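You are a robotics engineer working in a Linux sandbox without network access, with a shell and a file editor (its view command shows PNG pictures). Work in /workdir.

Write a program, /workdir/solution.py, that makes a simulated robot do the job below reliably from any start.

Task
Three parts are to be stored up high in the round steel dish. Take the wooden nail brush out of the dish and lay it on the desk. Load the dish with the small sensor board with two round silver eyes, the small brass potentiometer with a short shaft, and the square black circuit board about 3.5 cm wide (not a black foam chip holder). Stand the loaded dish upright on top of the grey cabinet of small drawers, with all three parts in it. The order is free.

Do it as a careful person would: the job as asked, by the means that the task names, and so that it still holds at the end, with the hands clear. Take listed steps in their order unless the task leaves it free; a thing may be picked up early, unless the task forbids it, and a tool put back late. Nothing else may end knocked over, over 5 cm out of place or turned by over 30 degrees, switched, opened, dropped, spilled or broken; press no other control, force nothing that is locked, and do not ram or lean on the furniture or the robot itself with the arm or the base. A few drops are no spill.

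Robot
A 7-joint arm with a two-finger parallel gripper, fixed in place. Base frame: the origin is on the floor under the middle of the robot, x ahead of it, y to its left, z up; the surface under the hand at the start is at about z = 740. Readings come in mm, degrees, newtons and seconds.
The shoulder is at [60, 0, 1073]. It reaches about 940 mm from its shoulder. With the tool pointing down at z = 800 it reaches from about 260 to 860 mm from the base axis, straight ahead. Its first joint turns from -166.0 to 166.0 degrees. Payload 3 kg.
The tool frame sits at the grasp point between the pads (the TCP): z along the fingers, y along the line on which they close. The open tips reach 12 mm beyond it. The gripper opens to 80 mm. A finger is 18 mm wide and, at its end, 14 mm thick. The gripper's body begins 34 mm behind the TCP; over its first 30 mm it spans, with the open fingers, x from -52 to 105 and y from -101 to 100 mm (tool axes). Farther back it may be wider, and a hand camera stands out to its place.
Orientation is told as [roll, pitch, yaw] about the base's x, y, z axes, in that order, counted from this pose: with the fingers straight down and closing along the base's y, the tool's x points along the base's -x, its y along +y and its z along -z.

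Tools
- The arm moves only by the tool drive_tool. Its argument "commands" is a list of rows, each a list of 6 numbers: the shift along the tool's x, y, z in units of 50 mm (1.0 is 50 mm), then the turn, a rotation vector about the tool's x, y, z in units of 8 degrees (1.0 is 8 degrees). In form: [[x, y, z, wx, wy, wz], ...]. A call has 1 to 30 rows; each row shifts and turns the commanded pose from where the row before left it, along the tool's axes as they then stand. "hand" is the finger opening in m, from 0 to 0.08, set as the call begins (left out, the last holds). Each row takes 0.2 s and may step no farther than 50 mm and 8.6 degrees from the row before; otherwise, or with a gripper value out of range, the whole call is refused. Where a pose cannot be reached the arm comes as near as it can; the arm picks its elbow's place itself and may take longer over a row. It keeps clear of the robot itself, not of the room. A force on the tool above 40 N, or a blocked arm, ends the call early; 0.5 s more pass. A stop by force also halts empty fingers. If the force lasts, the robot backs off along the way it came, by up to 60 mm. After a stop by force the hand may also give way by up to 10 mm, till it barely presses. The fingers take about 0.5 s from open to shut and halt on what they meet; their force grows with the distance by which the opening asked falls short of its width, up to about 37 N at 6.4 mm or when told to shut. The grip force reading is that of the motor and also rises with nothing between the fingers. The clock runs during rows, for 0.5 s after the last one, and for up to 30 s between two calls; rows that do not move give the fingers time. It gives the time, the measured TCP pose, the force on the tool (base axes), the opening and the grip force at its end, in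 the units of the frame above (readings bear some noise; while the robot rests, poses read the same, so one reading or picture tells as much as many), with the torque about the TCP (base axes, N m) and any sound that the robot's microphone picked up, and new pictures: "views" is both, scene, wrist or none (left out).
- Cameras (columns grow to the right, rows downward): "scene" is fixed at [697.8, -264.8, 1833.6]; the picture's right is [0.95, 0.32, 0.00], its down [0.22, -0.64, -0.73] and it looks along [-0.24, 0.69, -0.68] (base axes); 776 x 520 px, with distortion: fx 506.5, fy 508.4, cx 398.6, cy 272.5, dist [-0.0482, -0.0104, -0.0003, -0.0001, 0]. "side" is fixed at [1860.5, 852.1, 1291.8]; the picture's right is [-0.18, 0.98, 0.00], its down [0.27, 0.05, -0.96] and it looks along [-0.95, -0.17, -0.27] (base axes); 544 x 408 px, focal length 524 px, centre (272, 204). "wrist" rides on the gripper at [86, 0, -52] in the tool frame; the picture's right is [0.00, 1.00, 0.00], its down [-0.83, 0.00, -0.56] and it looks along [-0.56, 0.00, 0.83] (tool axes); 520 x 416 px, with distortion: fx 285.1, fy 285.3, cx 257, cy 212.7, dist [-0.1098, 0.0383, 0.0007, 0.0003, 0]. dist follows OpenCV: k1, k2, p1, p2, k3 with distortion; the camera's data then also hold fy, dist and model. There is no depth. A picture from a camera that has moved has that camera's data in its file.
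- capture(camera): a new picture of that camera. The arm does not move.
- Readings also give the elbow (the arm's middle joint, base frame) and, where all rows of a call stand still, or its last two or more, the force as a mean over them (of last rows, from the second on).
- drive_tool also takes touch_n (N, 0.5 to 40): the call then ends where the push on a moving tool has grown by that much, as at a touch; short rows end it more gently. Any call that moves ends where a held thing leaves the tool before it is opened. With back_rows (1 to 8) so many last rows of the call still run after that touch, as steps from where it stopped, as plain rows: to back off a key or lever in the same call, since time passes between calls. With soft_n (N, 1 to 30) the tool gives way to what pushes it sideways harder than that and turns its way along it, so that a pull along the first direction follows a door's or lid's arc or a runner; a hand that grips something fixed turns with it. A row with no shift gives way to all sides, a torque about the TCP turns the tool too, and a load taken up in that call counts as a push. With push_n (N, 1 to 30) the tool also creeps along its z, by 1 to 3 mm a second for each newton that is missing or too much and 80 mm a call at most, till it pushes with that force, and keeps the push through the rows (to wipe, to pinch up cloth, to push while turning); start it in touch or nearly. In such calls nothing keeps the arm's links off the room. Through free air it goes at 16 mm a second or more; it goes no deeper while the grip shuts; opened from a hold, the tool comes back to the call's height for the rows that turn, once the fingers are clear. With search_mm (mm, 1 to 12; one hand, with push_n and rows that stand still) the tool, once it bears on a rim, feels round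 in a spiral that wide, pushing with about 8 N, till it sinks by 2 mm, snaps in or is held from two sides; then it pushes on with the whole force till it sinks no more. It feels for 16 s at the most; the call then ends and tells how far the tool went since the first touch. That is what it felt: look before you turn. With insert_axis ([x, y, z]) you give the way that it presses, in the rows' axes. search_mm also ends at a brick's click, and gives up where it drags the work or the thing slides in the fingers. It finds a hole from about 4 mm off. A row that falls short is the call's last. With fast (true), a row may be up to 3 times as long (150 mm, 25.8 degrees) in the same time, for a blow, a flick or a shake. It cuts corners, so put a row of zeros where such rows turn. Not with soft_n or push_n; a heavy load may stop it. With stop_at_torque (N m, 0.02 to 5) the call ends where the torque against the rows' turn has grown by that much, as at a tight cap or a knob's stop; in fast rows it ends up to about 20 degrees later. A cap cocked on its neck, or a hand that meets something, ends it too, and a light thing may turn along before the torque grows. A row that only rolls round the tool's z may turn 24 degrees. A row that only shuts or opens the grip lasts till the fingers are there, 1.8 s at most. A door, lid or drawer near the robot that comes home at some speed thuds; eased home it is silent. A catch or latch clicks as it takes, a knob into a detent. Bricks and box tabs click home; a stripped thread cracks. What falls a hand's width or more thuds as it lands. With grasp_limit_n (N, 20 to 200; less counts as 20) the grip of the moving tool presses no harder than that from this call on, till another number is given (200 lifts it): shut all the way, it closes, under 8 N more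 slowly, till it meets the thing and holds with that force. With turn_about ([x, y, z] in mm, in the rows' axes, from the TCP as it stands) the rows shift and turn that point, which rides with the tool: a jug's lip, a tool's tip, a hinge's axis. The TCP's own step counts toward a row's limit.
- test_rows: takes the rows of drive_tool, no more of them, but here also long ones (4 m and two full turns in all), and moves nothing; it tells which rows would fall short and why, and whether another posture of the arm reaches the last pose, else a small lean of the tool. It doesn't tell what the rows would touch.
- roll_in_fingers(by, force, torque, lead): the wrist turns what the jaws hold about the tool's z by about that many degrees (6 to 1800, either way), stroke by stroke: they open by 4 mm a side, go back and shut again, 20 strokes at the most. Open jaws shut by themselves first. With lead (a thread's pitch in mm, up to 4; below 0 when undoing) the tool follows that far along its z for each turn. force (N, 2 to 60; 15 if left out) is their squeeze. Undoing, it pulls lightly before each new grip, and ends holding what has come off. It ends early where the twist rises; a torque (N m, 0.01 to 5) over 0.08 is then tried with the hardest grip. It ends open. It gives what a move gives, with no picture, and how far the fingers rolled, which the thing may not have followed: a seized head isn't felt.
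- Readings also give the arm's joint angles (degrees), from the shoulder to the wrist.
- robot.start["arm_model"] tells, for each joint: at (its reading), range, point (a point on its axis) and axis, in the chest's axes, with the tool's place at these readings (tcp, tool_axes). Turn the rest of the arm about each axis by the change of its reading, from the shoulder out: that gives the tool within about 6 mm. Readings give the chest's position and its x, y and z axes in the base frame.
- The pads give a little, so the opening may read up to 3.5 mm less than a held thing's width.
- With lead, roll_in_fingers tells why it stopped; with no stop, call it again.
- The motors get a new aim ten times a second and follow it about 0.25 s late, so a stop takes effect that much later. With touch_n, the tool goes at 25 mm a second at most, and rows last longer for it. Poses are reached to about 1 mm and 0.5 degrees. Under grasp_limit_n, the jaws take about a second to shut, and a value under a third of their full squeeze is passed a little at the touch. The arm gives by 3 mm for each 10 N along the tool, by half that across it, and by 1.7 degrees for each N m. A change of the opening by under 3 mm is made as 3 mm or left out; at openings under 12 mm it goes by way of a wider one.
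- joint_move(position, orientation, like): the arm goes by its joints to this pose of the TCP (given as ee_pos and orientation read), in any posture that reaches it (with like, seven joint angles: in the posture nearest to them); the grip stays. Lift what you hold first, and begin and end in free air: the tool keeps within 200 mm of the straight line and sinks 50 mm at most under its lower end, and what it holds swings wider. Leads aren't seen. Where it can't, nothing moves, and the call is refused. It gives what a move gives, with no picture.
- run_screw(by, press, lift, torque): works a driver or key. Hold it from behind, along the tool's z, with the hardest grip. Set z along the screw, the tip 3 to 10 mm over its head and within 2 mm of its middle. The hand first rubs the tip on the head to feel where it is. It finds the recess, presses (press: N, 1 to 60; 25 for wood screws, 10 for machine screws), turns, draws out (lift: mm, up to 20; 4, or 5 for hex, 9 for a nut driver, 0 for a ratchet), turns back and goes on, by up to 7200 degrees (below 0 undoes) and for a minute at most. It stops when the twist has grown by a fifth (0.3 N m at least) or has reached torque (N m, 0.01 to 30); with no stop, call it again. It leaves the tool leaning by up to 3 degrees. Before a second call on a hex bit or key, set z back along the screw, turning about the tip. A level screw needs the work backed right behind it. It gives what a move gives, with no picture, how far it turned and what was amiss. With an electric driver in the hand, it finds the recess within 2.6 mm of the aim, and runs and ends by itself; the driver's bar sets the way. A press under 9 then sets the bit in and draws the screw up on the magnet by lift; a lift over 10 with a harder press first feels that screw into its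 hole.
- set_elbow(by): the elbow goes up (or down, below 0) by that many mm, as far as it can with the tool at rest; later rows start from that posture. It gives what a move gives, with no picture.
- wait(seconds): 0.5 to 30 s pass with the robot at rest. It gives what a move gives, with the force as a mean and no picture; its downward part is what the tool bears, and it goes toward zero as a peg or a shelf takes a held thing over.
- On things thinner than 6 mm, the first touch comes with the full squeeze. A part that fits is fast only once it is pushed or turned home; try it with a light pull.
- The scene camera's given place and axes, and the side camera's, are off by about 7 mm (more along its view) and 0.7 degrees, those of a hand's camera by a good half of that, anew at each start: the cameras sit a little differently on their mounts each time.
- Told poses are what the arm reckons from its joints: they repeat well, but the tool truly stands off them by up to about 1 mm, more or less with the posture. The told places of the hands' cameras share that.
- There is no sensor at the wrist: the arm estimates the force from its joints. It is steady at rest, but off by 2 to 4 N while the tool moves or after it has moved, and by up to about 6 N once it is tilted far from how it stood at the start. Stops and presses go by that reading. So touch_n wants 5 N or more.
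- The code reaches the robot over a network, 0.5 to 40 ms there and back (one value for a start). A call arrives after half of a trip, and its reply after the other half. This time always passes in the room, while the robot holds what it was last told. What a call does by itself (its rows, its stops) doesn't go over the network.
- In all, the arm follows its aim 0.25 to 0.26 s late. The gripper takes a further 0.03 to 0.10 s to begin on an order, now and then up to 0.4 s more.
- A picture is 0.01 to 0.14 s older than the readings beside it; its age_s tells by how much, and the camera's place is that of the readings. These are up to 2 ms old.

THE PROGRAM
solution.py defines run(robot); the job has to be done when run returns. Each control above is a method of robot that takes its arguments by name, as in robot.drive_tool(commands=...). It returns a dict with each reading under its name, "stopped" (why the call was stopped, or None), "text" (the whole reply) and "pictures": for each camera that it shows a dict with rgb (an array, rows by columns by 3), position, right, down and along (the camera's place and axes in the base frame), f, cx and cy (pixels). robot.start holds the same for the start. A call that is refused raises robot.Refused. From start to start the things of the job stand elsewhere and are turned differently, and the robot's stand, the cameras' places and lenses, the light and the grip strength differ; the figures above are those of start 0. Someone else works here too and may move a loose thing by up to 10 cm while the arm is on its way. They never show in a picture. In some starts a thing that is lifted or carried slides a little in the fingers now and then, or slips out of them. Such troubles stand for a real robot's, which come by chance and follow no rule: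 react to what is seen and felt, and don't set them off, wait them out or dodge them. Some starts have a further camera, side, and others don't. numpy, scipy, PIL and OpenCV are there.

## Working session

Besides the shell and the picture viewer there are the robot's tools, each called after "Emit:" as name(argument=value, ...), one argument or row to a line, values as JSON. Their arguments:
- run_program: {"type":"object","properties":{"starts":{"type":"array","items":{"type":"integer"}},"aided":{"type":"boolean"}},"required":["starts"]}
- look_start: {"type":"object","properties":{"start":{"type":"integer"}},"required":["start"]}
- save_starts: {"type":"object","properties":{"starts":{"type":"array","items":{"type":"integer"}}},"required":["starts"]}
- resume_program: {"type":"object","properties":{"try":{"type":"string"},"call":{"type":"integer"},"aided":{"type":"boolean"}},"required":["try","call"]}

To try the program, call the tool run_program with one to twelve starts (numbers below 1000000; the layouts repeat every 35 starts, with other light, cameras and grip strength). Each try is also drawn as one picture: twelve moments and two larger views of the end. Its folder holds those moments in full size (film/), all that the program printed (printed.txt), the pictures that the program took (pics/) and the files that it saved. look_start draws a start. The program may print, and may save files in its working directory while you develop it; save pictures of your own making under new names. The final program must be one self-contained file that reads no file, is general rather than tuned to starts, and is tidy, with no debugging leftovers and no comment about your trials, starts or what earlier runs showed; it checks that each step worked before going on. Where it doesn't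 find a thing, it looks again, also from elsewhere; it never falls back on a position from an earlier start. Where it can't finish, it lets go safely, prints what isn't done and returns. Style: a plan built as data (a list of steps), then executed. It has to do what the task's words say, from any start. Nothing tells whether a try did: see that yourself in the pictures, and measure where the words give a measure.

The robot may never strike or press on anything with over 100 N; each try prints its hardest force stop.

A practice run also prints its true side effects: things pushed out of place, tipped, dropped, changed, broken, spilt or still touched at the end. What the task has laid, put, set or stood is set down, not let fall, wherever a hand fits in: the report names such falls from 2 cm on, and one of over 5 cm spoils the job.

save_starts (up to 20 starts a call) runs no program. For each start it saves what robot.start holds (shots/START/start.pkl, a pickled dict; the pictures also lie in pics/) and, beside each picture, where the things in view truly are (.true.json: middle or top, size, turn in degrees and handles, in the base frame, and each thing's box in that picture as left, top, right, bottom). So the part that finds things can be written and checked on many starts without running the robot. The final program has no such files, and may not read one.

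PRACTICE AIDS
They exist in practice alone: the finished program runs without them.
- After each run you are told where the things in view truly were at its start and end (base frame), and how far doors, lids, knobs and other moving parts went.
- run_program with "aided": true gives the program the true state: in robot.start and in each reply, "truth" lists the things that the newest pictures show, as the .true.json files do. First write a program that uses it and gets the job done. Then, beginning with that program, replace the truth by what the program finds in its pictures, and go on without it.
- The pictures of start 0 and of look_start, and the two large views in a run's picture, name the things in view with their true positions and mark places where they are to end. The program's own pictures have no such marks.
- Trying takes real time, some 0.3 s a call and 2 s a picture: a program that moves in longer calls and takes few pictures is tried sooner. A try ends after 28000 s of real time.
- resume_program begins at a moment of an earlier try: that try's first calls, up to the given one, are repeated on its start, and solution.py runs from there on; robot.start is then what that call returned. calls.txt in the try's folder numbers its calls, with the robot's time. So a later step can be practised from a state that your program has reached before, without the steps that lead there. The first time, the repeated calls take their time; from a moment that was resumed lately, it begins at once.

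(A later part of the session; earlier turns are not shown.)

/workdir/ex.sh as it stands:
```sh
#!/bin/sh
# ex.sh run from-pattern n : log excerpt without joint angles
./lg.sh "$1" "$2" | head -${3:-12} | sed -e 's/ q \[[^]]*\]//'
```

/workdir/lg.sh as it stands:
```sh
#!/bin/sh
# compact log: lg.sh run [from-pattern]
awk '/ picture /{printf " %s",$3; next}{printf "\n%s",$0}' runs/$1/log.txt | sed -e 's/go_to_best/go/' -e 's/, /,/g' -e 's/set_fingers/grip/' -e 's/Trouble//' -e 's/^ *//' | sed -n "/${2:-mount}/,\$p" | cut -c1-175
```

Emit:
run_program(
  starts=[153,154,155,156,157,158,159,160,161,162,163,164],
)

```text
start 153: the program ran to its end; ended at 371 s after 198 calls; force stops 0; side effects: none; picture: runs/043_start153/film.png
truly, at the start (base frame, mm): nail brush middle [250.0, 390.0, 771.0], turned 0.0 degrees; electronics desk top [530.0, 500.0, 740.0], turned 0.0 degrees; distance sensor middle [515.0, 473.0, 747.0], turned 19.0 degrees; parts dish top [250.0, 390.0, 754.0], turned 0.0 degrees; brass potentiometer middle [292.0, 491.0, 748.0], turned 97.0 degrees; stepper driver board middle [512.0, 316.0, 744.0], turned -98.0 degrees; steel parts dish middle [250.0, 390.0, 761.0], turned 0.0 degrees; small parts cabinet top top [40.0, 885.0, 1040.0], turned 0.0 degrees
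truly, at the end (base frame, mm): nail brush middle [628.0, 400.0, 757.0], turned 1.0 degrees; electronics desk top [530.0, 500.0, 740.0], turned 0.0 degrees; distance sensor middle [39.0, 898.0, 1061.0], turned -29.0 degrees; parts dish top [38.0, 878.0, 1054.0], turned -67.0 degrees; brass potentiometer middle [65.0, 866.0, 1063.0], turned 58.0 degrees; stepper driver board middle [21.0, 861.0, 1058.0], turned -146.0 degrees; steel parts dish middle [38.0, 878.0, 1061.0], turned -67.0 degrees; small parts cabinet top top [40.0, 885.0, 1040.0], turned 0.0 degrees; black jumper cap middle [10.0, 856.0, 1061.0], turned -146.0 degrees; driver chip middle [21.0, 869.0, 1061.0], turned -146.0 degrees; brass spacer middle [20.0, 830.0, 978.0], turned -6.0 degrees; trimmer middle [61.0, 832.0, 975.0], turned -10.0 degrees; brass spacer middle [-8.0, 830.0, 978.0], turned 0.0 degrees; trimmer middle [88.0, 832.0, 975.0], turned 8.0 degrees; top third small parts cabinet drawer middle [89.0, 880.0, 988.0], slid to 0.0 (shut 0.0, open 125.0); top second small parts cabinet drawer middle [-8.0, 880.0, 988.0], slid to 0.0 (shut 0.0, open 125.0)
truly, parts that move: top second small parts cabinet drawer slides from 0 (shut) to 125 (open) mm: 0 at the start, 0 to 0 on the way, 0 at the end; top third small parts cabinet drawer slides from 0 (shut) to 125 (open) mm: 0 at the start, 0 to 0 on the way, 0 at the end; top left small parts cabinet drawer slides from 0 (shut) to 125 (open) mm: 0 at the start, 0 to 0 on the way, 0 at the end; second second small parts cabinet drawer slides from 0 (shut) to 125 (open) mm: 0 at the start, 0 to 0 on the way, 0 at the end; second third small parts cabinet drawer slides from 0 (shut) to 125 (open) mm: 0 at the start, 0 to 0 on the way, 0 at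 the end; top right small parts cabinet drawer slides from 0 (shut) to 125 (open) mm: 0 at the start, 0 to 0 on the way, 0 at the end; second right small parts cabinet drawer slides from 0 (shut) to 125 (open) mm: 0 at the start, 0 to 0 on the way, 0 at the end; brass potentiometer shaft turns from 0 (shut) to 300 (open) degrees: 0 at the start, 0 to 0 on the way, 0 at the end
Done: the brush lies on the desk and the loaded dish stands on the cabinet.

start 154: the program ran to its end; ended at 338 s after 168 calls; force stops 0; side effects: none; picture: runs/043_start154/film.png
truly, at the start (base frame, mm): nail brush middle [200.0, 390.0, 771.0], turned 0.0 degrees; electronics desk top [480.0, 500.0, 740.0], turned 0.0 degrees; distance sensor middle [619.0, 455.0, 747.0], turned 168.0 degrees; parts dish top [200.0, 390.0, 754.0], turned 0.0 degrees; brass potentiometer middle [497.0, 294.0, 748.0], turned -165.0 degrees; stepper driver board middle [604.0, 335.0, 744.0], turned -57.0 degrees; steel parts dish middle [200.0, 390.0, 761.0], turned 0.0 degrees; small parts cabinet top top [-10.0, 885.0, 1040.0], turned 0.0 degrees
truly, at the end (base frame, mm): nail brush middle [410.0, 400.0, 757.0], turned 0.0 degrees; electronics desk top [480.0, 500.0, 740.0], turned 0.0 degrees; distance sensor middle [-24.0, 873.0, 1061.0], turned 83.0 degrees; parts dish top [-11.0, 878.0, 1054.0], turned -83.0 degrees; brass potentiometer middle [-16.0, 914.0, 1062.0], turned -161.0 degrees; stepper driver board middle [12.0, 877.0, 1058.0], turned -178.0 degrees; steel parts dish middle [-11.0, 878.0, 1061.0], turned -83.0 degrees; small parts cabinet top top [-10.0, 885.0, 1040.0], turned 0.0 degrees; driver chip middle [16.0, 883.0, 1061.0], turned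 -178.0 degrees; brass potentiometer shaft middle [-25.0, 906.0, 1058.0], turned to 0.0 degrees (shut 0.0, open 300.0); brass spacer middle [-30.0, 830.0, 978.0], turned -6.0 degrees; trimmer middle [11.0, 832.0, 975.0], turned -10.0 degrees; top third small parts cabinet drawer middle [39.0, 880.0, 988.0], slid to 0.0 (shut 0.0, open 125.0); trimmer middle [38.0, 832.0, 975.0], turned 8.0 degrees; brass spacer middle [-58.0, 830.0, 978.0], turned 0.0 degrees; top second small parts cabinet drawer middle [-58.0, 880.0, 988.0], slid to 0.0 (shut 0.0, open 125.0)
truly, parts that move: top second small parts cabinet drawer slides from 0 (shut) to 125 (open) mm: 0 at the start, 0 to 0 on the way, 0 at the end; top left small parts cabinet drawer slides from 0 (shut) to 125 (open) mm: 0 at the start, 0 to 0 on the way, 0 at the end; top third small parts cabinet drawer slides from 0 (shut) to 125 (open) mm: 0 at the start, 0 to 0 on the way, 0 at the end; second second small parts cabinet drawer slides from 0 (shut) to 125 (open) mm: 0 at the start, 0 to 0 on the way, 0 at the end; second left small parts cabinet drawer slides from 0 (shut) to 125 (open) mm: 0 at the start, 0 to 0 on the way, 0 at the end; second third small parts cabinet drawer slides from 0 (shut) to 125 (open) mm: 0 at the start, 0 to 0 on the way, 0 at the end; top right small parts cabinet drawer slides from 0 (shut) to 125 (open) mm: 0 at the start, 0 to 0 on the way, 0 at the end; voltage dial turns from 0 (shut) to 270 (open) degrees: 0 at the start, 0 to 0 on the way, 0 at the end
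Done: the brush lies on the desk and the loaded dish stands on the cabinet.

start 155: the program ran to its end; ended at 364 s after 178 calls; force stops 0; side effects: none; picture: runs/043_start155/film.png
truly, at the start (base frame, mm): nail brush middle [200.0, 390.0, 771.0], turned 0.0 degrees; electronics desk top [480.0, 500.0, 740.0], turned 0.0 degrees; distance sensor middle [612.0, 360.0, 747.0], turned -128.0 degrees; parts dish top [200.0, 390.0, 754.0], turned 0.0 degrees; brass potentiometer middle [485.0, 452.0, 748.0], turned 0.0 degrees; stepper driver board middle [675.0, 317.0, 744.0], turned 84.0 degrees; steel parts dish middle [200.0, 390.0, 761.0], turned 0.0 degrees; small parts cabinet top top [-10.0, 885.0, 1040.0], turned 0.0 degrees
truly, at the end (base frame, mm): nail brush middle [414.0, 375.0, 757.0], turned 0.0 degrees; electronics desk top [480.0, 500.0, 740.0], turned 0.0 degrees; distance sensor middle [-30.0, 872.0, 1061.0], turned 126.0 degrees; parts dish top [-10.0, 883.0, 1054.0], turned -102.0 degrees; brass potentiometer middle [-27.0, 922.0, 1062.0], turned -137.0 degrees; stepper driver board middle [14.0, 887.0, 1058.0], turned 3.0 degrees; steel parts dish middle [-10.0, 883.0, 1061.0], turned -102.0 degrees; small parts cabinet top top [-10.0, 885.0, 1040.0], turned 0.0 degrees; driver chip middle [10.0, 881.0, 1061.0], turned 3.0 degrees; black jumper cap middle [26.0, 886.0, 1061.0], turned 3.0 degrees; brass potentiometer shaft middle [-32.0, 911.0, 1062.0], turned to 0.0 degrees (shut 0.0, open 300.0); brass spacer middle [-30.0, 830.0, 978.0], turned -6.0 degrees; trimmer middle [11.0, 832.0, 975.0], turned -10.0 degrees; brass spacer middle [-58.0, 830.0, 978.0], turned 0.0 degrees; top third small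 parts cabinet drawer middle [39.0, 880.0, 988.0], slid to 0.0 (shut 0.0, open 125.0); trimmer middle [38.0, 832.0, 975.0], turned 8.0 degrees
truly, parts that move: top second small parts cabinet drawer slides from 0 (shut) to 125 (open) mm: 0 at the start, 0 to 0 on the way, 0 at the end; top third small parts cabinet drawer slides from 0 (shut) to 125 (open) mm: 0 at the start, 0 to 0 on the way, 0 at the end; top left small parts cabinet drawer slides from 0 (shut) to 125 (open) mm: 0 at the start, 0 to 0 on the way, 0 at the end; second second small parts cabinet drawer slides from 0 (shut) to 125 (open) mm: 0 at the start, 0 to 0 on the way, 0 at the end; second third small parts cabinet drawer slides from 0 (shut) to 125 (open) mm: 0 at the start, 0 to 0 on the way, 0 at the end; top right small parts cabinet drawer slides from 0 (shut) to 125 (open) mm: 0 at the start, 0 to 0 on the way, 0 at the end; second left small parts cabinet drawer slides from 0 (shut) to 125 (open) mm: 0 at the start, 0 to 0 on the way, 0 at the end; supply power key slides from 0 (shut) to 2 (open) mm: -0 at the start, -0 to -0 on the way, -0 at the end
Done: the brush lies on the desk and the loaded dish stands on the cabinet.

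start 156: the program ran to its end; ended at 409 s after 215 calls; force stops 0; side effects: none; picture: runs/043_start156/film.png
truly, at the start (base frame, mm): nail brush middle [200.0, 390.0, 771.0], turned 0.0 degrees; electronics desk top [480.0, 500.0, 740.0], turned 0.0 degrees; distance sensor middle [345.0, 478.0, 747.0], turned 50.0 degrees; parts dish top [200.0, 390.0, 754.0], turned 0.0 degrees; brass potentiometer middle [429.0, 479.0, 748.0], turned 0.0 degrees; stepper driver board middle [587.0, 414.0, 744.0], turned -19.0 degrees; steel parts dish middle [200.0, 390.0, 761.0], turned 0.0 degrees; small parts cabinet top top [-10.0, 885.0, 1040.0], turned 0.0 degrees
truly, at the end (base frame, mm): nail brush middle [727.0, 375.0, 757.0], turned 0.0 degrees; electronics desk top [480.0, 500.0, 740.0], turned 0.0 degrees; distance sensor middle [-37.0, 896.0, 1061.0], turned -112.0 degrees; parts dish top [-15.0, 882.0, 1054.0], turned 163.0 degrees; brass potentiometer middle [-30.0, 849.0, 1063.0], turned 140.0 degrees; stepper driver board middle [5.0, 870.0, 1058.0], turned 163.0 degrees; steel parts dish middle [-15.0, 882.0, 1061.0], turned 163.0 degrees; small parts cabinet top top [-10.0, 885.0, 1040.0], turned 0.0 degrees; brass potentiometer shaft middle [-42.0, 852.0, 1062.0], turned to 0.0 degrees (shut 0.0, open 300.0); black jumper cap middle [-6.0, 876.0, 1061.0], turned 163.0 degrees; driver chip middle [11.0, 875.0, 1061.0], turned 163.0 degrees; brass spacer middle [-30.0, 830.0, 978.0], turned -6.0 degrees; trimmer middle [11.0, 832.0, 975.0], turned -10.0 degrees; brass spacer middle [-58.0, 830.0, 978.0], turned 0.0 degrees; top third small parts cabinet drawer middle [39.0, 880.0, 988.0], slid to 0.0 (shut 0.0,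 open 125.0); trimmer middle [38.0, 832.0, 975.0], turned 8.0 degrees
truly, parts that move: top second small parts cabinet drawer slides from 0 (shut) to 125 (open) mm: 0 at the start, 0 to 0 on the way, 0 at the end; top third small parts cabinet drawer slides from 0 (shut) to 125 (open) mm: 0 at the start, 0 to 0 on the way, 0 at the end; top left small parts cabinet drawer slides from 0 (shut) to 125 (open) mm: 0 at the start, 0 to 0 on the way, 0 at the end; second second small parts cabinet drawer slides from 0 (shut) to 125 (open) mm: 0 at the start, 0 to 0 on the way, 0 at the end; top right small parts cabinet drawer slides from 0 (shut) to 125 (open) mm: 0 at the start, 0 to 0 on the way, 0 at the end; second third small parts cabinet drawer slides from 0 (shut) to 125 (open) mm: 0 at the start, 0 to 0 on the way, 0 at the end; second left small parts cabinet drawer slides from 0 (shut) to 125 (open) mm: 0 at the start, 0 to 0 on the way, 0 at the end; second right small parts cabinet drawer slides from 0 (shut) to 125 (open) mm: 0 at the start, 0 to 0 on the way, 0 at the end
Done: the brush lies on the desk and the loaded dish stands on the cabinet.

start 157: the program ran to its end; ended at 371 s after 184 calls; force stops 0; side effects: none; picture: runs/043_start157/film.png
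truly, at the start (base frame, mm): nail brush middle [200.0, 390.0, 771.0], turned 0.0 degrees; electronics desk top [480.0, 500.0, 740.0], turned 0.0 degrees; distance sensor middle [483.0, 284.0, 747.0], turned 166.0 degrees; parts dish top [200.0, 390.0, 754.0], turned 0.0 degrees; brass potentiometer middle [646.0, 330.0, 748.0], turned -172.0 degrees; stepper driver board middle [410.0, 272.0, 744.0], turned -140.0 degrees; steel parts dish middle [200.0, 390.0, 761.0], turned 0.0 degrees; small parts cabinet top top [-10.0, 885.0, 1040.0], turned 0.0 degrees
truly, at the end (base frame, mm): nail brush middle [557.0, 424.0, 757.0], turned 1.0 degrees; electronics desk top [480.0, 500.0, 740.0], turned 0.0 degrees; distance sensor middle [12.0, 889.0, 1061.0], turned 125.0 degrees; parts dish top [-4.0, 878.0, 1054.0], turned -82.0 degrees; brass potentiometer middle [-30.0, 889.0, 1062.0], turned 44.0 degrees; stepper driver board middle [-25.0, 857.0, 1058.0], turned -141.0 degrees; steel parts dish middle [-4.0, 878.0, 1061.0], turned -82.0 degrees; small parts cabinet top top [-10.0, 885.0, 1040.0], turned 0.0 degrees; black jumper cap middle [-36.0, 851.0, 1061.0], turned -141.0 degrees; driver chip middle [-26.0, 864.0, 1061.0], turned -141.0 degrees; brass potentiometer shaft middle [-26.0, 900.0, 1062.0], turned to 0.0 degrees (shut 0.0, open 300.0); brass spacer middle [-30.0, 830.0, 978.0], turned -6.0 degrees; trimmer middle [11.0, 832.0, 975.0], turned -10.0 degrees; trimmer middle [38.0, 832.0, 975.0], turned 8.0 degrees; top third small parts cabinet drawer middle [39.0, 880.0, 988.0], slid to 0.0 (shut 0.0, open 125.0); brass spacer middle [-58.0, 830.0, 978.0], turned 0.0 degrees
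truly, parts that move: top third small parts cabinet drawer slides from 0 (shut) to 125 (open) mm: 0 at the start, 0 to 0 on the way, 0 at the end; top right small parts cabinet drawer slides from 0 (shut) to 125 (open) mm: 0 at the start, 0 to 0 on the way, 0 at the end; supply power key slides from 0 (shut) to 2 (open) mm: -0 at the start, -0 to -0 on the way, -0 at the end; top second small parts cabinet drawer slides from 0 (shut) to 125 (open) mm: 0 at the start, 0 to 0 on the way, 0 at the end; second third small parts cabinet drawer slides from 0 (shut) to 125 (open) mm: 0 at the start, 0 to 0 on the way, 0 at the end; second right small parts cabinet drawer slides from 0 (shut) to 125 (open) mm: 0 at the start, 0 to 0 on the way, 0 at the end; second second small parts cabinet drawer slides from 0 (shut) to 125 (open) mm: 0 at the start, 0 to 0 on the way, 0 at the end; top left small parts cabinet drawer slides from 0 (shut) to 125 (open) mm: 0 at the start, 0 to 0 on the way, 0 at the end
Done: the brush lies on the desk and the loaded dish stands on the cabinet.

start 158: the program ran to its end; ended at 829 s after 505 calls; force stops 2, the hardest at 40 N; side effects: parts dish was dropped, not set down; steel parts dish was let fall 28 cm into its place; picture: runs/043_start158/film.png
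truly, at the start (base frame, mm): nail brush middle [200.0, 390.0, 771.0], turned 0.0 degrees; electronics desk top [480.0, 500.0, 740.0], turned 0.0 degrees; distance sensor middle [428.0, 476.0, 747.0], turned -85.0 degrees; parts dish top [200.0, 390.0, 754.0], turned 0.0 degrees; brass potentiometer middle [461.0, 322.0, 748.0], turned 23.0 degrees; stepper driver board middle [324.0, 430.0, 744.0], turned -155.0 degrees; steel parts dish middle [200.0, 390.0, 761.0], turned 0.0 degrees; small parts cabinet top top [-10.0, 885.0, 1040.0], turned 0.0 degrees
truly, at the end (base frame, mm): nail brush middle [578.0, 402.0, 757.0], turned 0.0 degrees; electronics desk top [480.0, 500.0, 740.0], turned 0.0 degrees; distance sensor middle [-64.0, 496.0, 763.0], turned 4.0 degrees; parts dish top [-70.0, 470.0, 759.0], turned 74.0 degrees; brass potentiometer middle [192.0, 524.0, 753.0], turned 91.0 degrees; stepper driver board middle [198.0, 717.0, 744.0], turned -1.0 degrees; steel parts dish middle [-70.0, 471.0, 766.0], turned 74.0 degrees; small parts cabinet top top [-10.0, 885.0, 1040.0], turned 0.0 degrees; supply power key middle [242.0, 718.0, 793.0], slid to -0.0 (shut 0.0, open 2.0); driver chip middle [194.0, 711.0, 747.0], turned -1.0 degrees; black jumper cap middle [210.0, 715.0, 747.0], turned -1.0 degrees; supply lead middle [212.0, 632.0, 759.0]; voltage dial middle [288.0, 712.0, 786.0], turned to 0.0 degrees (shut 0.0, open 270.0); bench power supply middle [270.0, 785.0, 800.0], turned 0.0 degrees; spare knob middle [164.0, 830.0, 760.0], turned 0.0 degrees; buzzer middle [136.0, 829.0, 833.0], turned -5.0 degrees
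truly, parts that move: top left small parts cabinet drawer slides from 0 (shut) to 125 (open) mm: 0 at the start, 0 to 0 on the way, 0 at the end; top second small parts cabinet drawer slides from 0 (shut) to 125 (open) mm: 0 at the start, 0 to 0 on the way, 0 at the end; top third small parts cabinet drawer slides from 0 (shut) to 125 (open) mm: 0 at the start, 0 to 0 on the way, 0 at the end; second left small parts cabinet drawer slides from 0 (shut) to 125 (open) mm: 0 at the start, 0 to 0 on the way, 0 at the end; second second small parts cabinet drawer slides from 0 (shut) to 125 (open) mm: 0 at the start, 0 to 0 on the way, 0 at the end; second third small parts cabinet drawer slides from 0 (shut) to 125 (open) mm: 0 at the start, 0 to 0 on the way, 0 at the end; third left small parts cabinet drawer slides from 0 (shut) to 125 (open) mm: 0 at the start, 0 to 0 on the way, 0 at the end; top right small parts cabinet drawer slides from 0 (shut) to 125 (open) mm: 0 at the start, 0 to 0 on the way, 0 at the end
Trying to stand the dish on the cabinet: it slipped out of the fingers.
Trying to see that nothing is spilt: the sensor board lies on the desk again.
Trying to see that nothing is spilt: the sensor board lies on the desk again.
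Trying to put the sensor board in the dish: the hand met something over the sensor board.
Trying to put the sensor board in the dish: the hand met something over the sensor board.
Trying to put the sensor board in the dish: the hand met something over the sensor board.
Trying to put the sensor board in the dish: the arm met something on its way.
Trying to put the sensor board in the dish: the arm met something on its way.
Trying to put the sensor board in the dish: the hand met something over the sensor board.
Not done: put the sensor board in the dish; see that nothing is spilt; stand the dish on the cabinet; check the dish on the cabinet.

start 159: the program ran to its end; ended at 379 s after 191 calls; force stops 0; side effects: none; picture: runs/043_start159/film.png
truly, at the start (base frame, mm): nail brush middle [250.0, 390.0, 771.0], turned 0.0 degrees; electronics desk top [530.0, 500.0, 740.0], turned 0.0 degrees; distance sensor middle [691.0, 400.0, 747.0], turned -175.0 degrees; parts dish top [250.0, 390.0, 754.0], turned 0.0 degrees; brass potentiometer middle [672.0, 357.0, 748.0], turned 151.0 degrees; stepper driver board middle [596.0, 273.0, 744.0], turned -46.0 degrees; steel parts dish middle [250.0, 390.0, 761.0], turned 0.0 degrees; small parts cabinet top top [40.0, 885.0, 1040.0], turned 0.0 degrees
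truly, at the end (base frame, mm): nail brush middle [483.0, 399.0, 757.0], turned 0.0 degrees; electronics desk top [530.0, 500.0, 740.0], turned 0.0 degrees; distance sensor middle [48.0, 888.0, 1061.0], turned -58.0 degrees; parts dish top [39.0, 882.0, 1054.0], turned 137.0 degrees; brass potentiometer middle [2.0, 904.0, 1062.0], turned -110.0 degrees; stepper driver board middle [21.0, 861.0, 1058.0], turned 48.0 degrees; steel parts dish middle [39.0, 882.0, 1061.0], turned 137.0 degrees; small parts cabinet top top [40.0, 885.0, 1040.0], turned 0.0 degrees; driver chip middle [22.0, 854.0, 1061.0], turned 48.0 degrees; black jumper cap middle [30.0, 869.0, 1061.0], turned 48.0 degrees; brass potentiometer shaft middle [2.0, 893.0, 1058.0], turned to -0.0 degrees (shut 0.0, open 300.0); brass spacer middle [20.0, 830.0, 978.0], turned -6.0 degrees; trimmer middle [61.0, 832.0, 975.0], turned -10.0 degrees; brass spacer middle [-8.0, 830.0, 978.0], turned 0.0 degrees; top third small parts cabinet drawer middle [89.0, 880.0, 988.0], slid to 0.0 (shut 0.0, open 125.0); trimmer middle [88.0, 832.0, 975.0], turned 8.0 degrees
truly, parts that move: top second small parts cabinet drawer slides from 0 (shut) to 125 (open) mm: 0 at the start, 0 to 0 on the way, 0 at the end; top left small parts cabinet drawer slides from 0 (shut) to 125 (open) mm: 0 at the start, 0 to 0 on the way, 0 at the end; top third small parts cabinet drawer slides from 0 (shut) to 125 (open) mm: 0 at the start, 0 to 0 on the way, 0 at the end; second second small parts cabinet drawer slides from 0 (shut) to 125 (open) mm: 0 at the start, 0 to 0 on the way, 0 at the end; second left small parts cabinet drawer slides from 0 (shut) to 125 (open) mm: 0 at the start, 0 to 0 on the way, 0 at the end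; second third small parts cabinet drawer slides from 0 (shut) to 125 (open) mm: 0 at the start, 0 to 0 on the way, 0 at the end; top right small parts cabinet drawer slides from 0 (shut) to 125 (open) mm: 0 at the start, 0 to 0 on the way, 0 at the end; voltage dial turns from 0 (shut) to 270 (open) degrees: 0 at the start, 0 to 0 on the way, 0 at the end
Done: the brush lies on the desk and the loaded dish stands on the cabinet.

start 160: the program ran to its end; ended at 376 s after 198 calls; force stops 0; side effects: none; picture: runs/043_start160/film.png
truly, at the start (base frame, mm): nail brush middle [200.0, 390.0, 771.0], turned 0.0 degrees; electronics desk top [480.0, 500.0, 740.0], turned 0.0 degrees; distance sensor middle [504.0, 309.0, 747.0], turned 84.0 degrees; parts dish top [200.0, 390.0, 754.0], turned 0.0 degrees; brass potentiometer middle [623.0, 429.0, 748.0], turned -165.0 degrees; stepper driver board middle [531.0, 473.0, 744.0], turned -38.0 degrees; steel parts dish middle [200.0, 390.0, 761.0], turned 0.0 degrees; small parts cabinet top top [-10.0, 885.0, 1040.0], turned 0.0 degrees
truly, at the end (base frame, mm): nail brush middle [414.0, 401.0, 757.0], turned 0.0 degrees; electronics desk top [480.0, 500.0, 740.0], turned 0.0 degrees; distance sensor middle [-17.0, 874.0, 1061.0], turned -53.0 degrees; parts dish top [-4.0, 884.0, 1054.0], turned -134.0 degrees; brass potentiometer middle [29.0, 867.0, 1063.0], turned 62.0 degrees; stepper driver board middle [13.0, 908.0, 1058.0], turned -131.0 degrees; steel parts dish middle [-4.0, 884.0, 1061.0], turned -134.0 degrees; small parts cabinet top top [-10.0, 885.0, 1040.0], turned 0.0 degrees; brass potentiometer shaft middle [30.0, 879.0, 1062.0], turned to 0.0 degrees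 (shut 0.0, open 300.0); black jumper cap middle [3.0, 900.0, 1061.0], turned -131.0 degrees; driver chip middle [11.0, 915.0, 1061.0], turned -131.0 degrees; brass spacer middle [-30.0, 830.0, 978.0], turned -6.0 degrees; trimmer middle [11.0, 832.0, 975.0], turned -10.0 degrees; top third small parts cabinet drawer middle [39.0, 880.0, 988.0], slid to 0.0 (shut 0.0, open 125.0); trimmer middle [38.0, 832.0, 975.0], turned 8.0 degrees; brass spacer middle [-58.0, 830.0, 978.0], turned 0.0 degrees
truly, parts that move: top third small parts cabinet drawer slides from 0 (shut) to 125 (open) mm: 0 at the start, 0 to 0 on the way, 0 at the end; top second small parts cabinet drawer slides from 0 (shut) to 125 (open) mm: 0 at the start, 0 to 0 on the way, 0 at the end; top right small parts cabinet drawer slides from 0 (shut) to 125 (open) mm: 0 at the start, 0 to 0 on the way, 0 at the end; second third small parts cabinet drawer slides from 0 (shut) to 125 (open) mm: 0 at the start, 0 to 0 on the way, 0 at the end; second second small parts cabinet drawer slides from 0 (shut) to 125 (open) mm: 0 at the start, 0 to 0 on the way, 0 at the end; second right small parts cabinet drawer slides from 0 (shut) to 125 (open) mm: 0 at the start, 0 to 0 on the way, 0 at the end; voltage dial turns from 0 (shut) to 270 (open) degrees: 0 at the start, 0 to 0 on the way, 0 at the end; supply power key slides from 0 (shut) to 2 (open) mm: -0 at the start, -0 to -0 on the way, -0 at the end
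Done: the brush lies on the desk and the loaded dish stands on the cabinet.

start 161: the program ran to its end; ended at 403 s after 212 calls; force stops 0; side effects: none; picture: runs/043_start161/film.png
truly, at the start (base frame, mm): nail brush middle [340.0, -200.0, 771.0], turned -90.0 degrees; electronics desk top [450.0, -480.0, 740.0], turned -90.0 degrees; distance sensor middle [218.0, -444.0, 747.0], turned -54.0 degrees; parts dish top [340.0, -200.0, 754.0], turned -90.0 degrees; brass potentiometer middle [306.0, -325.0, 748.0], turned -159.0 degrees; stepper driver board middle [336.0, -568.0, 744.0], turned -68.0 degrees; steel parts dish middle [340.0, -200.0, 761.0], turned -90.0 degrees; small parts cabinet top top [835.0, 10.0, 1040.0], turned -90.0 degrees
truly, at the end (base frame, mm): nail brush middle [364.0, -437.0, 757.0], turned -90.0 degrees; electronics desk top [450.0, -480.0, 740.0], turned -90.0 degrees; distance sensor middle [818.0, 31.0, 1061.0], turned -151.0 degrees; parts dish top [830.0, 13.0, 1054.0], turned 176.0 degrees; brass potentiometer middle [824.0, -14.0, 1062.0], turned -21.0 degrees; stepper driver board middle [856.0, 8.0, 1058.0], turned 155.0 degrees; steel parts dish middle [830.0, 13.0, 1061.0], turned 176.0 degrees; small parts cabinet top top [835.0, 10.0, 1040.0], turned -90.0 degrees; black jumper cap middle [846.0, 14.0, 1061.0], turned 155.0 degrees; driver chip middle [862.0, 11.0, 1061.0], turned 155.0 degrees; top second small parts cabinet drawer middle [830.0, 58.0, 988.0], slid to 0.0 (shut 0.0, open 125.0); top third small parts cabinet drawer middle [830.0, -39.0, 988.0], slid to 0.0 (shut 0.0, open 125.0); top left small parts cabinet drawer middle [830.0, 155.0, 988.0], slid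 to 0.0 (shut 0.0, open 125.0); top right small parts cabinet drawer middle [830.0, -136.0, 988.0], slid to 0.0 (shut 0.0, open 125.0); second second small parts cabinet drawer middle [830.0, 58.0, 915.0], slid to 0.0 (shut 0.0, open 125.0); second third small parts cabinet drawer middle [830.0, -39.0, 915.0], slid to 0.0 (shut 0.0, open 125.0)
truly, parts that move: top second small parts cabinet drawer slides from 0 (shut) to 125 (open) mm: 0 at the start, 0 to 0 on the way, 0 at the end; top left small parts cabinet drawer slides from 0 (shut) to 125 (open) mm: 0 at the start, 0 to 0 on the way, 0 at the end; top third small parts cabinet drawer slides from 0 (shut) to 125 (open) mm: 0 at the start, 0 to 0 on the way, 0 at the end; top right small parts cabinet drawer slides from 0 (shut) to 125 (open) mm: 0 at the start, 0 to 0 on the way, 0 at the end; supply power key slides from 0 (shut) to 2 (open) mm: -0 at the start, -0 to -0 on the way, -0 at the end; voltage dial turns from 0 (shut) to 270 (open) degrees: 0 at the start, 0 to 0 on the way, 0 at the end; fan rotor turns from 0 (shut) to 360 (open) degrees: 0 at the start, 0 to 0 on the way, 0 at the end; heat dial turns from 0 (shut) to 270 (open) degrees: 0 at the start, 0 to 0 on the way, 0 at the end
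Trying to put the potentiometer in the dish: the potentiometer is no longer where it was.
Done: the brush lies on the desk and the loaded dish stands on the cabinet.

start 162: the program ran to its end; ended at 384 s after 194 calls; force stops 0; side effects: none; picture: runs/043_start162/film.png
truly, at the start (base frame, mm): nail brush middle [200.0, 390.0, 771.0], turned 0.0 degrees; electronics desk top [480.0, 500.0, 740.0], turned 0.0 degrees; distance sensor middle [550.0, 326.0, 747.0], turned -59.0 degrees; parts dish top [200.0, 390.0, 754.0], turned 0.0 degrees; brass potentiometer middle [405.0, 278.0, 748.0], turned 165.0 degrees; stepper driver board middle [497.0, 440.0, 744.0], turned -34.0 degrees; steel parts dish middle [200.0, 390.0, 761.0], turned 0.0 degrees; small parts cabinet top top [-10.0, 885.0, 1040.0], turned 0.0 degrees
truly, at the end (base frame, mm): nail brush middle [702.0, 377.0, 757.0], turned 0.0 degrees; electronics desk top [480.0, 500.0, 740.0], turned 0.0 degrees; distance sensor middle [-26.0, 909.0, 1061.0], turned 172.0 degrees; parts dish top [-14.0, 878.0, 1054.0], turned -83.0 degrees; brass potentiometer middle [20.0, 874.0, 1062.0], turned 107.0 degrees; stepper driver board middle [-39.0, 867.0, 1059.0], turned -140.0 degrees; steel parts dish middle [-14.0, 878.0, 1061.0], turned -83.0 degrees; small parts cabinet top top [-10.0, 885.0, 1040.0], turned 0.0 degrees; brass potentiometer shaft middle [12.0, 884.0, 1062.0], turned to 0.0 degrees (shut 0.0, open 300.0); brass spacer middle [-30.0, 830.0, 978.0], turned -6.0 degrees; trimmer middle [11.0, 832.0, 975.0], turned -10.0 degrees; brass spacer middle [-58.0, 830.0, 978.0], turned 0.0 degrees; trimmer middle [38.0, 832.0, 975.0], turned 8.0 degrees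; top third small parts cabinet drawer middle [39.0, 880.0, 988.0], slid to 0.0 (shut 0.0, open 125.0); top second small parts cabinet drawer middle [-58.0, 880.0, 988.0], slid to 0.0 (shut 0.0, open 125.0); trimmer middle [67.0, 832.0, 975.0], turned -3.0 degrees
truly, parts that move: top third small parts cabinet drawer slides from 0 (shut) to 125 (open) mm: 0 at the start, 0 to 0 on the way, 0 at the end; top second small parts cabinet drawer slides from 0 (shut) to 125 (open) mm: 0 at the start, 0 to 0 on the way, 0 at the end; top right small parts cabinet drawer slides from 0 (shut) to 125 (open) mm: 0 at the start, 0 to 0 on the way, 0 at the end; supply power key slides from 0 (shut) to 2 (open) mm: -0 at the start, -0 to -0 on the way, -0 at the end; voltage dial turns from 0 (shut) to 270 (open) degrees: 0 at the start, 0 to 0 on the way, 0 at the end; heat dial turns from 0 (shut) to 270 (open) degrees: 0 at the start, 0 to 0 on the way, 0 at the end; station power key slides from 0 (shut) to 2 (open) mm: -0 at the start, -0 to -0 on the way, -0 at the end; fan rotor turns from 0 (shut) to 360 (open) degrees: 0 at the start, 0 to 0 on the way, 0 at the end
Trying to put the sensor board in the dish: it slipped out of the fingers.
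Trying to put the black board in the dish: it slipped out of the fingers.
Done: the brush lies on the desk and the loaded dish stands on the cabinet.

start 163: the program ran to its end; ended at 396 s after 203 calls; force stops 0; side effects: none; picture: runs/043_start163/film.png
truly, at the start (base frame, mm): nail brush middle [390.0, -250.0, 771.0], turned -90.0 degrees; electronics desk top [500.0, -530.0, 740.0], turned -90.0 degrees; distance sensor middle [300.0, -429.0, 747.0], turned 103.0 degrees; parts dish top [390.0, -250.0, 754.0], turned -90.0 degrees; brass potentiometer middle [382.0, -678.0, 748.0], turned -64.0 degrees; stepper driver board middle [485.0, -542.0, 744.0], turned -125.0 degrees; steel parts dish middle [390.0, -250.0, 761.0], turned -90.0 degrees; small parts cabinet top top [885.0, -40.0, 1040.0], turned -90.0 degrees
truly, at the end (base frame, mm): nail brush middle [364.0, -563.0, 757.0], turned -90.0 degrees; electronics desk top [500.0, -530.0, 740.0], turned -90.0 degrees; distance sensor middle [866.0, -24.0, 1061.0], turned 31.0 degrees; parts dish top [878.0, -38.0, 1054.0], turned -164.0 degrees; brass potentiometer middle [897.0, -8.0, 1066.0], turned 165.0 degrees; stepper driver board middle [889.0, -56.0, 1058.0], turned 126.0 degrees; steel parts dish middle [878.0, -38.0, 1061.0], turned -164.0 degrees; small parts cabinet top top [885.0, -40.0, 1040.0], turned -90.0 degrees; black jumper cap middle [883.0, -46.0, 1061.0], turned 126.0 degrees; brass potentiometer shaft middle [888.0, -5.0, 1058.0], turned to 0.6 degrees (shut 0.0, open 300.0); driver chip middle [896.0, -56.0, 1061.0], turned 126.0 degrees; top second small parts cabinet drawer middle [880.0, 8.0, 988.0], slid to 0.0 (shut 0.0, open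 125.0); top third small parts cabinet drawer middle [880.0, -89.0, 988.0], slid to 0.0 (shut 0.0, open 125.0); spare relay middle [832.0, 77.0, 978.0], turned -96.0 degrees; top left small parts cabinet drawer middle [880.0, 105.0, 988.0], slid to 0.0 (shut 0.0, open 125.0); top right small parts cabinet drawer middle [880.0, -186.0, 988.0], slid to 0.0 (shut 0.0, open 125.0)
truly, parts that move: top left small parts cabinet drawer slides from 0 (shut) to 125 (open) mm: 0 at the start, 0 to 0 on the way, 0 at the end; top right small parts cabinet drawer slides from 0 (shut) to 125 (open) mm: 0 at the start, 0 to 0 on the way, 0 at the end; top third small parts cabinet drawer slides from 0 (shut) to 125 (open) mm: 0 at the start, 0 to 0 on the way, 0 at the end; second right small parts cabinet drawer slides from 0 (shut) to 125 (open) mm: 0 at the start, 0 to 0 on the way, 0 at the end; second third small parts cabinet drawer slides from 0 (shut) to 125 (open) mm: 0 at the start, 0 to 0 on the way, 0 at the end; top second small parts cabinet drawer slides from 0 (shut) to 125 (open) mm: 0 at the start, 0 to 0 on the way, 0 at the end; third right small parts cabinet drawer slides from 0 (shut) to 125 (open) mm: 0 at the start, 0 to 0 on the way, 0 at the end; heat dial turns from 0 (shut) to 270 (open) degrees: 0 at the start, 0 to 0 on the way, 0 at the end
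Trying to put the potentiometer in the dish: the fingers missed the potentiometer.
Done: the brush lies on the desk and the loaded dish stands on the cabinet.

start 164: the program ran to its end; ended at 358 s after 179 calls; force stops 0; side effects: none; picture: runs/043_start164/film.png
truly, at the start (base frame, mm): nail brush middle [400.0, 390.0, 771.0], turned 0.0 degrees; electronics desk top [680.0, 500.0, 740.0], turned 0.0 degrees; distance sensor middle [622.0, 342.0, 747.0], turned 99.0 degrees; parts dish top [400.0, 390.0, 754.0], turned 0.0 degrees; brass potentiometer middle [445.0, 495.0, 748.0], turned 77.0 degrees; stepper driver board middle [550.0, 358.0, 744.0], turned -97.0 degrees; steel parts dish middle [400.0, 390.0, 761.0], turned 0.0 degrees; small parts cabinet top top [190.0, 885.0, 1040.0], turned 0.0 degrees
truly, at the end (base frame, mm): nail brush middle [746.0, 375.0, 757.0], turned 0.0 degrees; electronics desk top [680.0, 500.0, 740.0], turned 0.0 degrees; distance sensor middle [162.0, 873.0, 1061.0], turned -73.0 degrees; parts dish top [193.0, 880.0, 1054.0], turned -153.0 degrees; brass potentiometer middle [198.0, 910.0, 1062.0], turned -15.0 degrees; stepper driver board middle [221.0, 864.0, 1058.0], turned 150.0 degrees; steel parts dish middle [193.0, 880.0, 1061.0], turned -153.0 degrees; small parts cabinet top top [190.0, 885.0, 1040.0], turned 0.0 degrees; driver chip middle [228.0, 867.0, 1061.0], turned 150.0 degrees; brass potentiometer shaft middle [210.0, 911.0, 1062.0], turned to 0.0 degrees (shut 0.0, open 300.0); brass spacer middle [142.0, 830.0, 978.0], turned 0.0 degrees; brass spacer middle [114.0, 830.0, 978.0], turned 0.0 degrees; brass spacer middle [170.0, 830.0, 978.0], turned -6.0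 degrees; top second small parts cabinet drawer middle [142.0, 880.0, 988.0], slid to 0.0 (shut 0.0, open 125.0); trimmer middle [211.0, 832.0, 975.0], turned -10.0 degrees; top left small parts cabinet drawer middle [45.0, 880.0, 988.0], slid to 0.0 (shut 0.0, open 125.0)
truly, parts that move: top second small parts cabinet drawer slides from 0 (shut) to 125 (open) mm: 0 at the start, 0 to 0 on the way, 0 at the end; top third small parts cabinet drawer slides from 0 (shut) to 125 (open) mm: 0 at the start, 0 to 0 on the way, 0 at the end; top left small parts cabinet drawer slides from 0 (shut) to 125 (open) mm: 0 at the start, 0 to 0 on the way, 0 at the end; second second small parts cabinet drawer slides from 0 (shut) to 125 (open) mm: 0 at the start, 0 to 0 on the way, 0 at the end; top right small parts cabinet drawer slides from 0 (shut) to 125 (open) mm: 0 at the start, 0 to 0 on the way, 0 at the end; second third small parts cabinet drawer slides from 0 (shut) to 125 (open) mm: 0 at the start, 0 to 0 on the way, 0 at the end; second left small parts cabinet drawer slides from 0 (shut) to 125 (open) mm: 0 at the start, 0 to 0 on the way, 0 at the end; second right small parts cabinet drawer slides from 0 (shut) to 125 (open) mm: 0 at the start, 0 to 0 on the way, 0 at the end
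Done: the brush lies on the desk and the loaded dish stands on the cabinet.
```

```bash
cd /workdir; pkill -f "mem.log|free -m" ; sort -k2 -n mem.log | tail -2; sort -k3 -n mem.log | tail -1; wc -l mem.log
```

```text
11:55:28 3742 37
11:55:33 3744 37
11:55:38 3741 37
538 mem.log
```

```bash
cd /workdir && ./ex.sh 043_start158 "confirm dish.*" 400 | awk '/grip 26 -> /{f=1} f' | grep -v "route_to\|^[0-9.]* go \[" | head -48 | cut -c1-140; grep -l "RAISED.*slipped" runs/*/log.txt | wc -l; grep -c "" /dev/null; grep -H "stand the dish on the cabinet: it slipped" runs/*/printed.txt | cut -d/ -f2
```

```text
331.0 grip 26 -> 25.9 #31
331.0 confirm dish [1.0,-4.0,0.0] ([202,386,740],-19,0.7)
340.1 feel False at [147.9,431.4,774.1] aim [148.1,431.2,774.5] F [-0.2,1.1,0.0] w 25.9
341.5 grip 0 -> 2.6
352.9 STOP drive_tool {} | stopped in row 14: the held thing left the tool; the commanded pose is now the measured on | heard: thud,thud
352.9 move RAISED ('it slipped out of the fingers') [80,548,1113,-20,0,124] [56,-8,35,124,-15,53,-26] stopped in row 14: the held thing left
352.9 go RAISED ('it slipped out of the fingers') [80,548,1113,-20,0,124] [56,-8,35,124,-15,53,-26] stopped in row 14: the held thing left t
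358.1 spot dish None
363.2 spot dish None
407.9 survey mount [-2.2,-1.0,-2.1]
407.9 guesses dish [[-66,470]]
422.1 spot dish ([-68,469,740],-1,0.68)
422.1 contents 384 new 8
468.8 survey mount [-2.2,-1.0,-2.1]
481.3 spot sensor board None
485.3 spot sensor board None
485.3 guesses sensor board [[174,602],[206,710],[176,602],[224,554]]
494.2 spot sensor board ([176,601,740],173,0.67)
499.9 spot sensor board ([175,601,740],173,0.73)
506.0 grip 68 -> 68.2 #55
506.0 confirm sensor board [0.0,0.7,0.0] ([175,601,740],175,0.69)
514.8 feel False at [168.3,602.8,754.5] aim [168.4,603.9,754.9] F [-0.5,2.0,0.3] w 68.2
516.2 grip 0 -> 39.7
527.9 confirm dish [2.0,3.0,0.0] ([-66,472,740],-18,0.53)
535.6 feel True at [-65.2,494.9,773.8] aim [-65.2,494.2,758.4] F [-0.4,0.4,1.4] w 39.7
537.8 grip 50 -> 49.6
540.9 grip 0 -> 0.0
543.2 spot dish ([-72,469,740],0,0.74)
543.2 contents 1336 new 1232
548.4 spot dish ([-76,469,740],-1,0.66)
548.4 contents 1320 new 152
598.0 survey mount [-2.2,-1.0,-2.1]
609.0 spot sensor board None
612.6 spot sensor board None
612.6 guesses sensor board [[206,710],[226,554],[182,554],[734,676]]
620.9 spot sensor board ([206,712,740],94,0.25,'F0')
624.6 spot sensor board ([206,712,740],98,0.25,'F0')
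629.1 spot sensor board ([205,723,740],87,0.26,'F0')
632.9 spot sensor board ([206,712,740],98,0.25,'F0')
646.4 grip 68 -> 68.2 #73
646.4 confirm sensor board [-2.0,-2.0,0.0] ([204,710,740],96,0.44)
650.2 feel True at [200.7,689.6,804.3] aim [202.7,702.0,755.4] F [-1.2,0.0,1.2] w 68.2
661.4 spot sensor board ([206,712,740],94,0.25,'F0')
665.8 spot sensor board ([206,711,740],94,0.25,'F0')
677.3 grip 75 -> 75.0 #76
677.3 confirm sensor board [-12.0,-0.7,0.0] ([194,711,740],91,0.47)
684.3 feel True at [190.1,699.1,769.6] aim [192.1,702.8,755.4] F [-3.6,-0.7,1.2] w 75.0
693.0 spot sensor board ([205,713,740],98,0.25,'F0')
38
0
026_start105
029_start125
032_start131
032_start131
037_start114
043_start158
```

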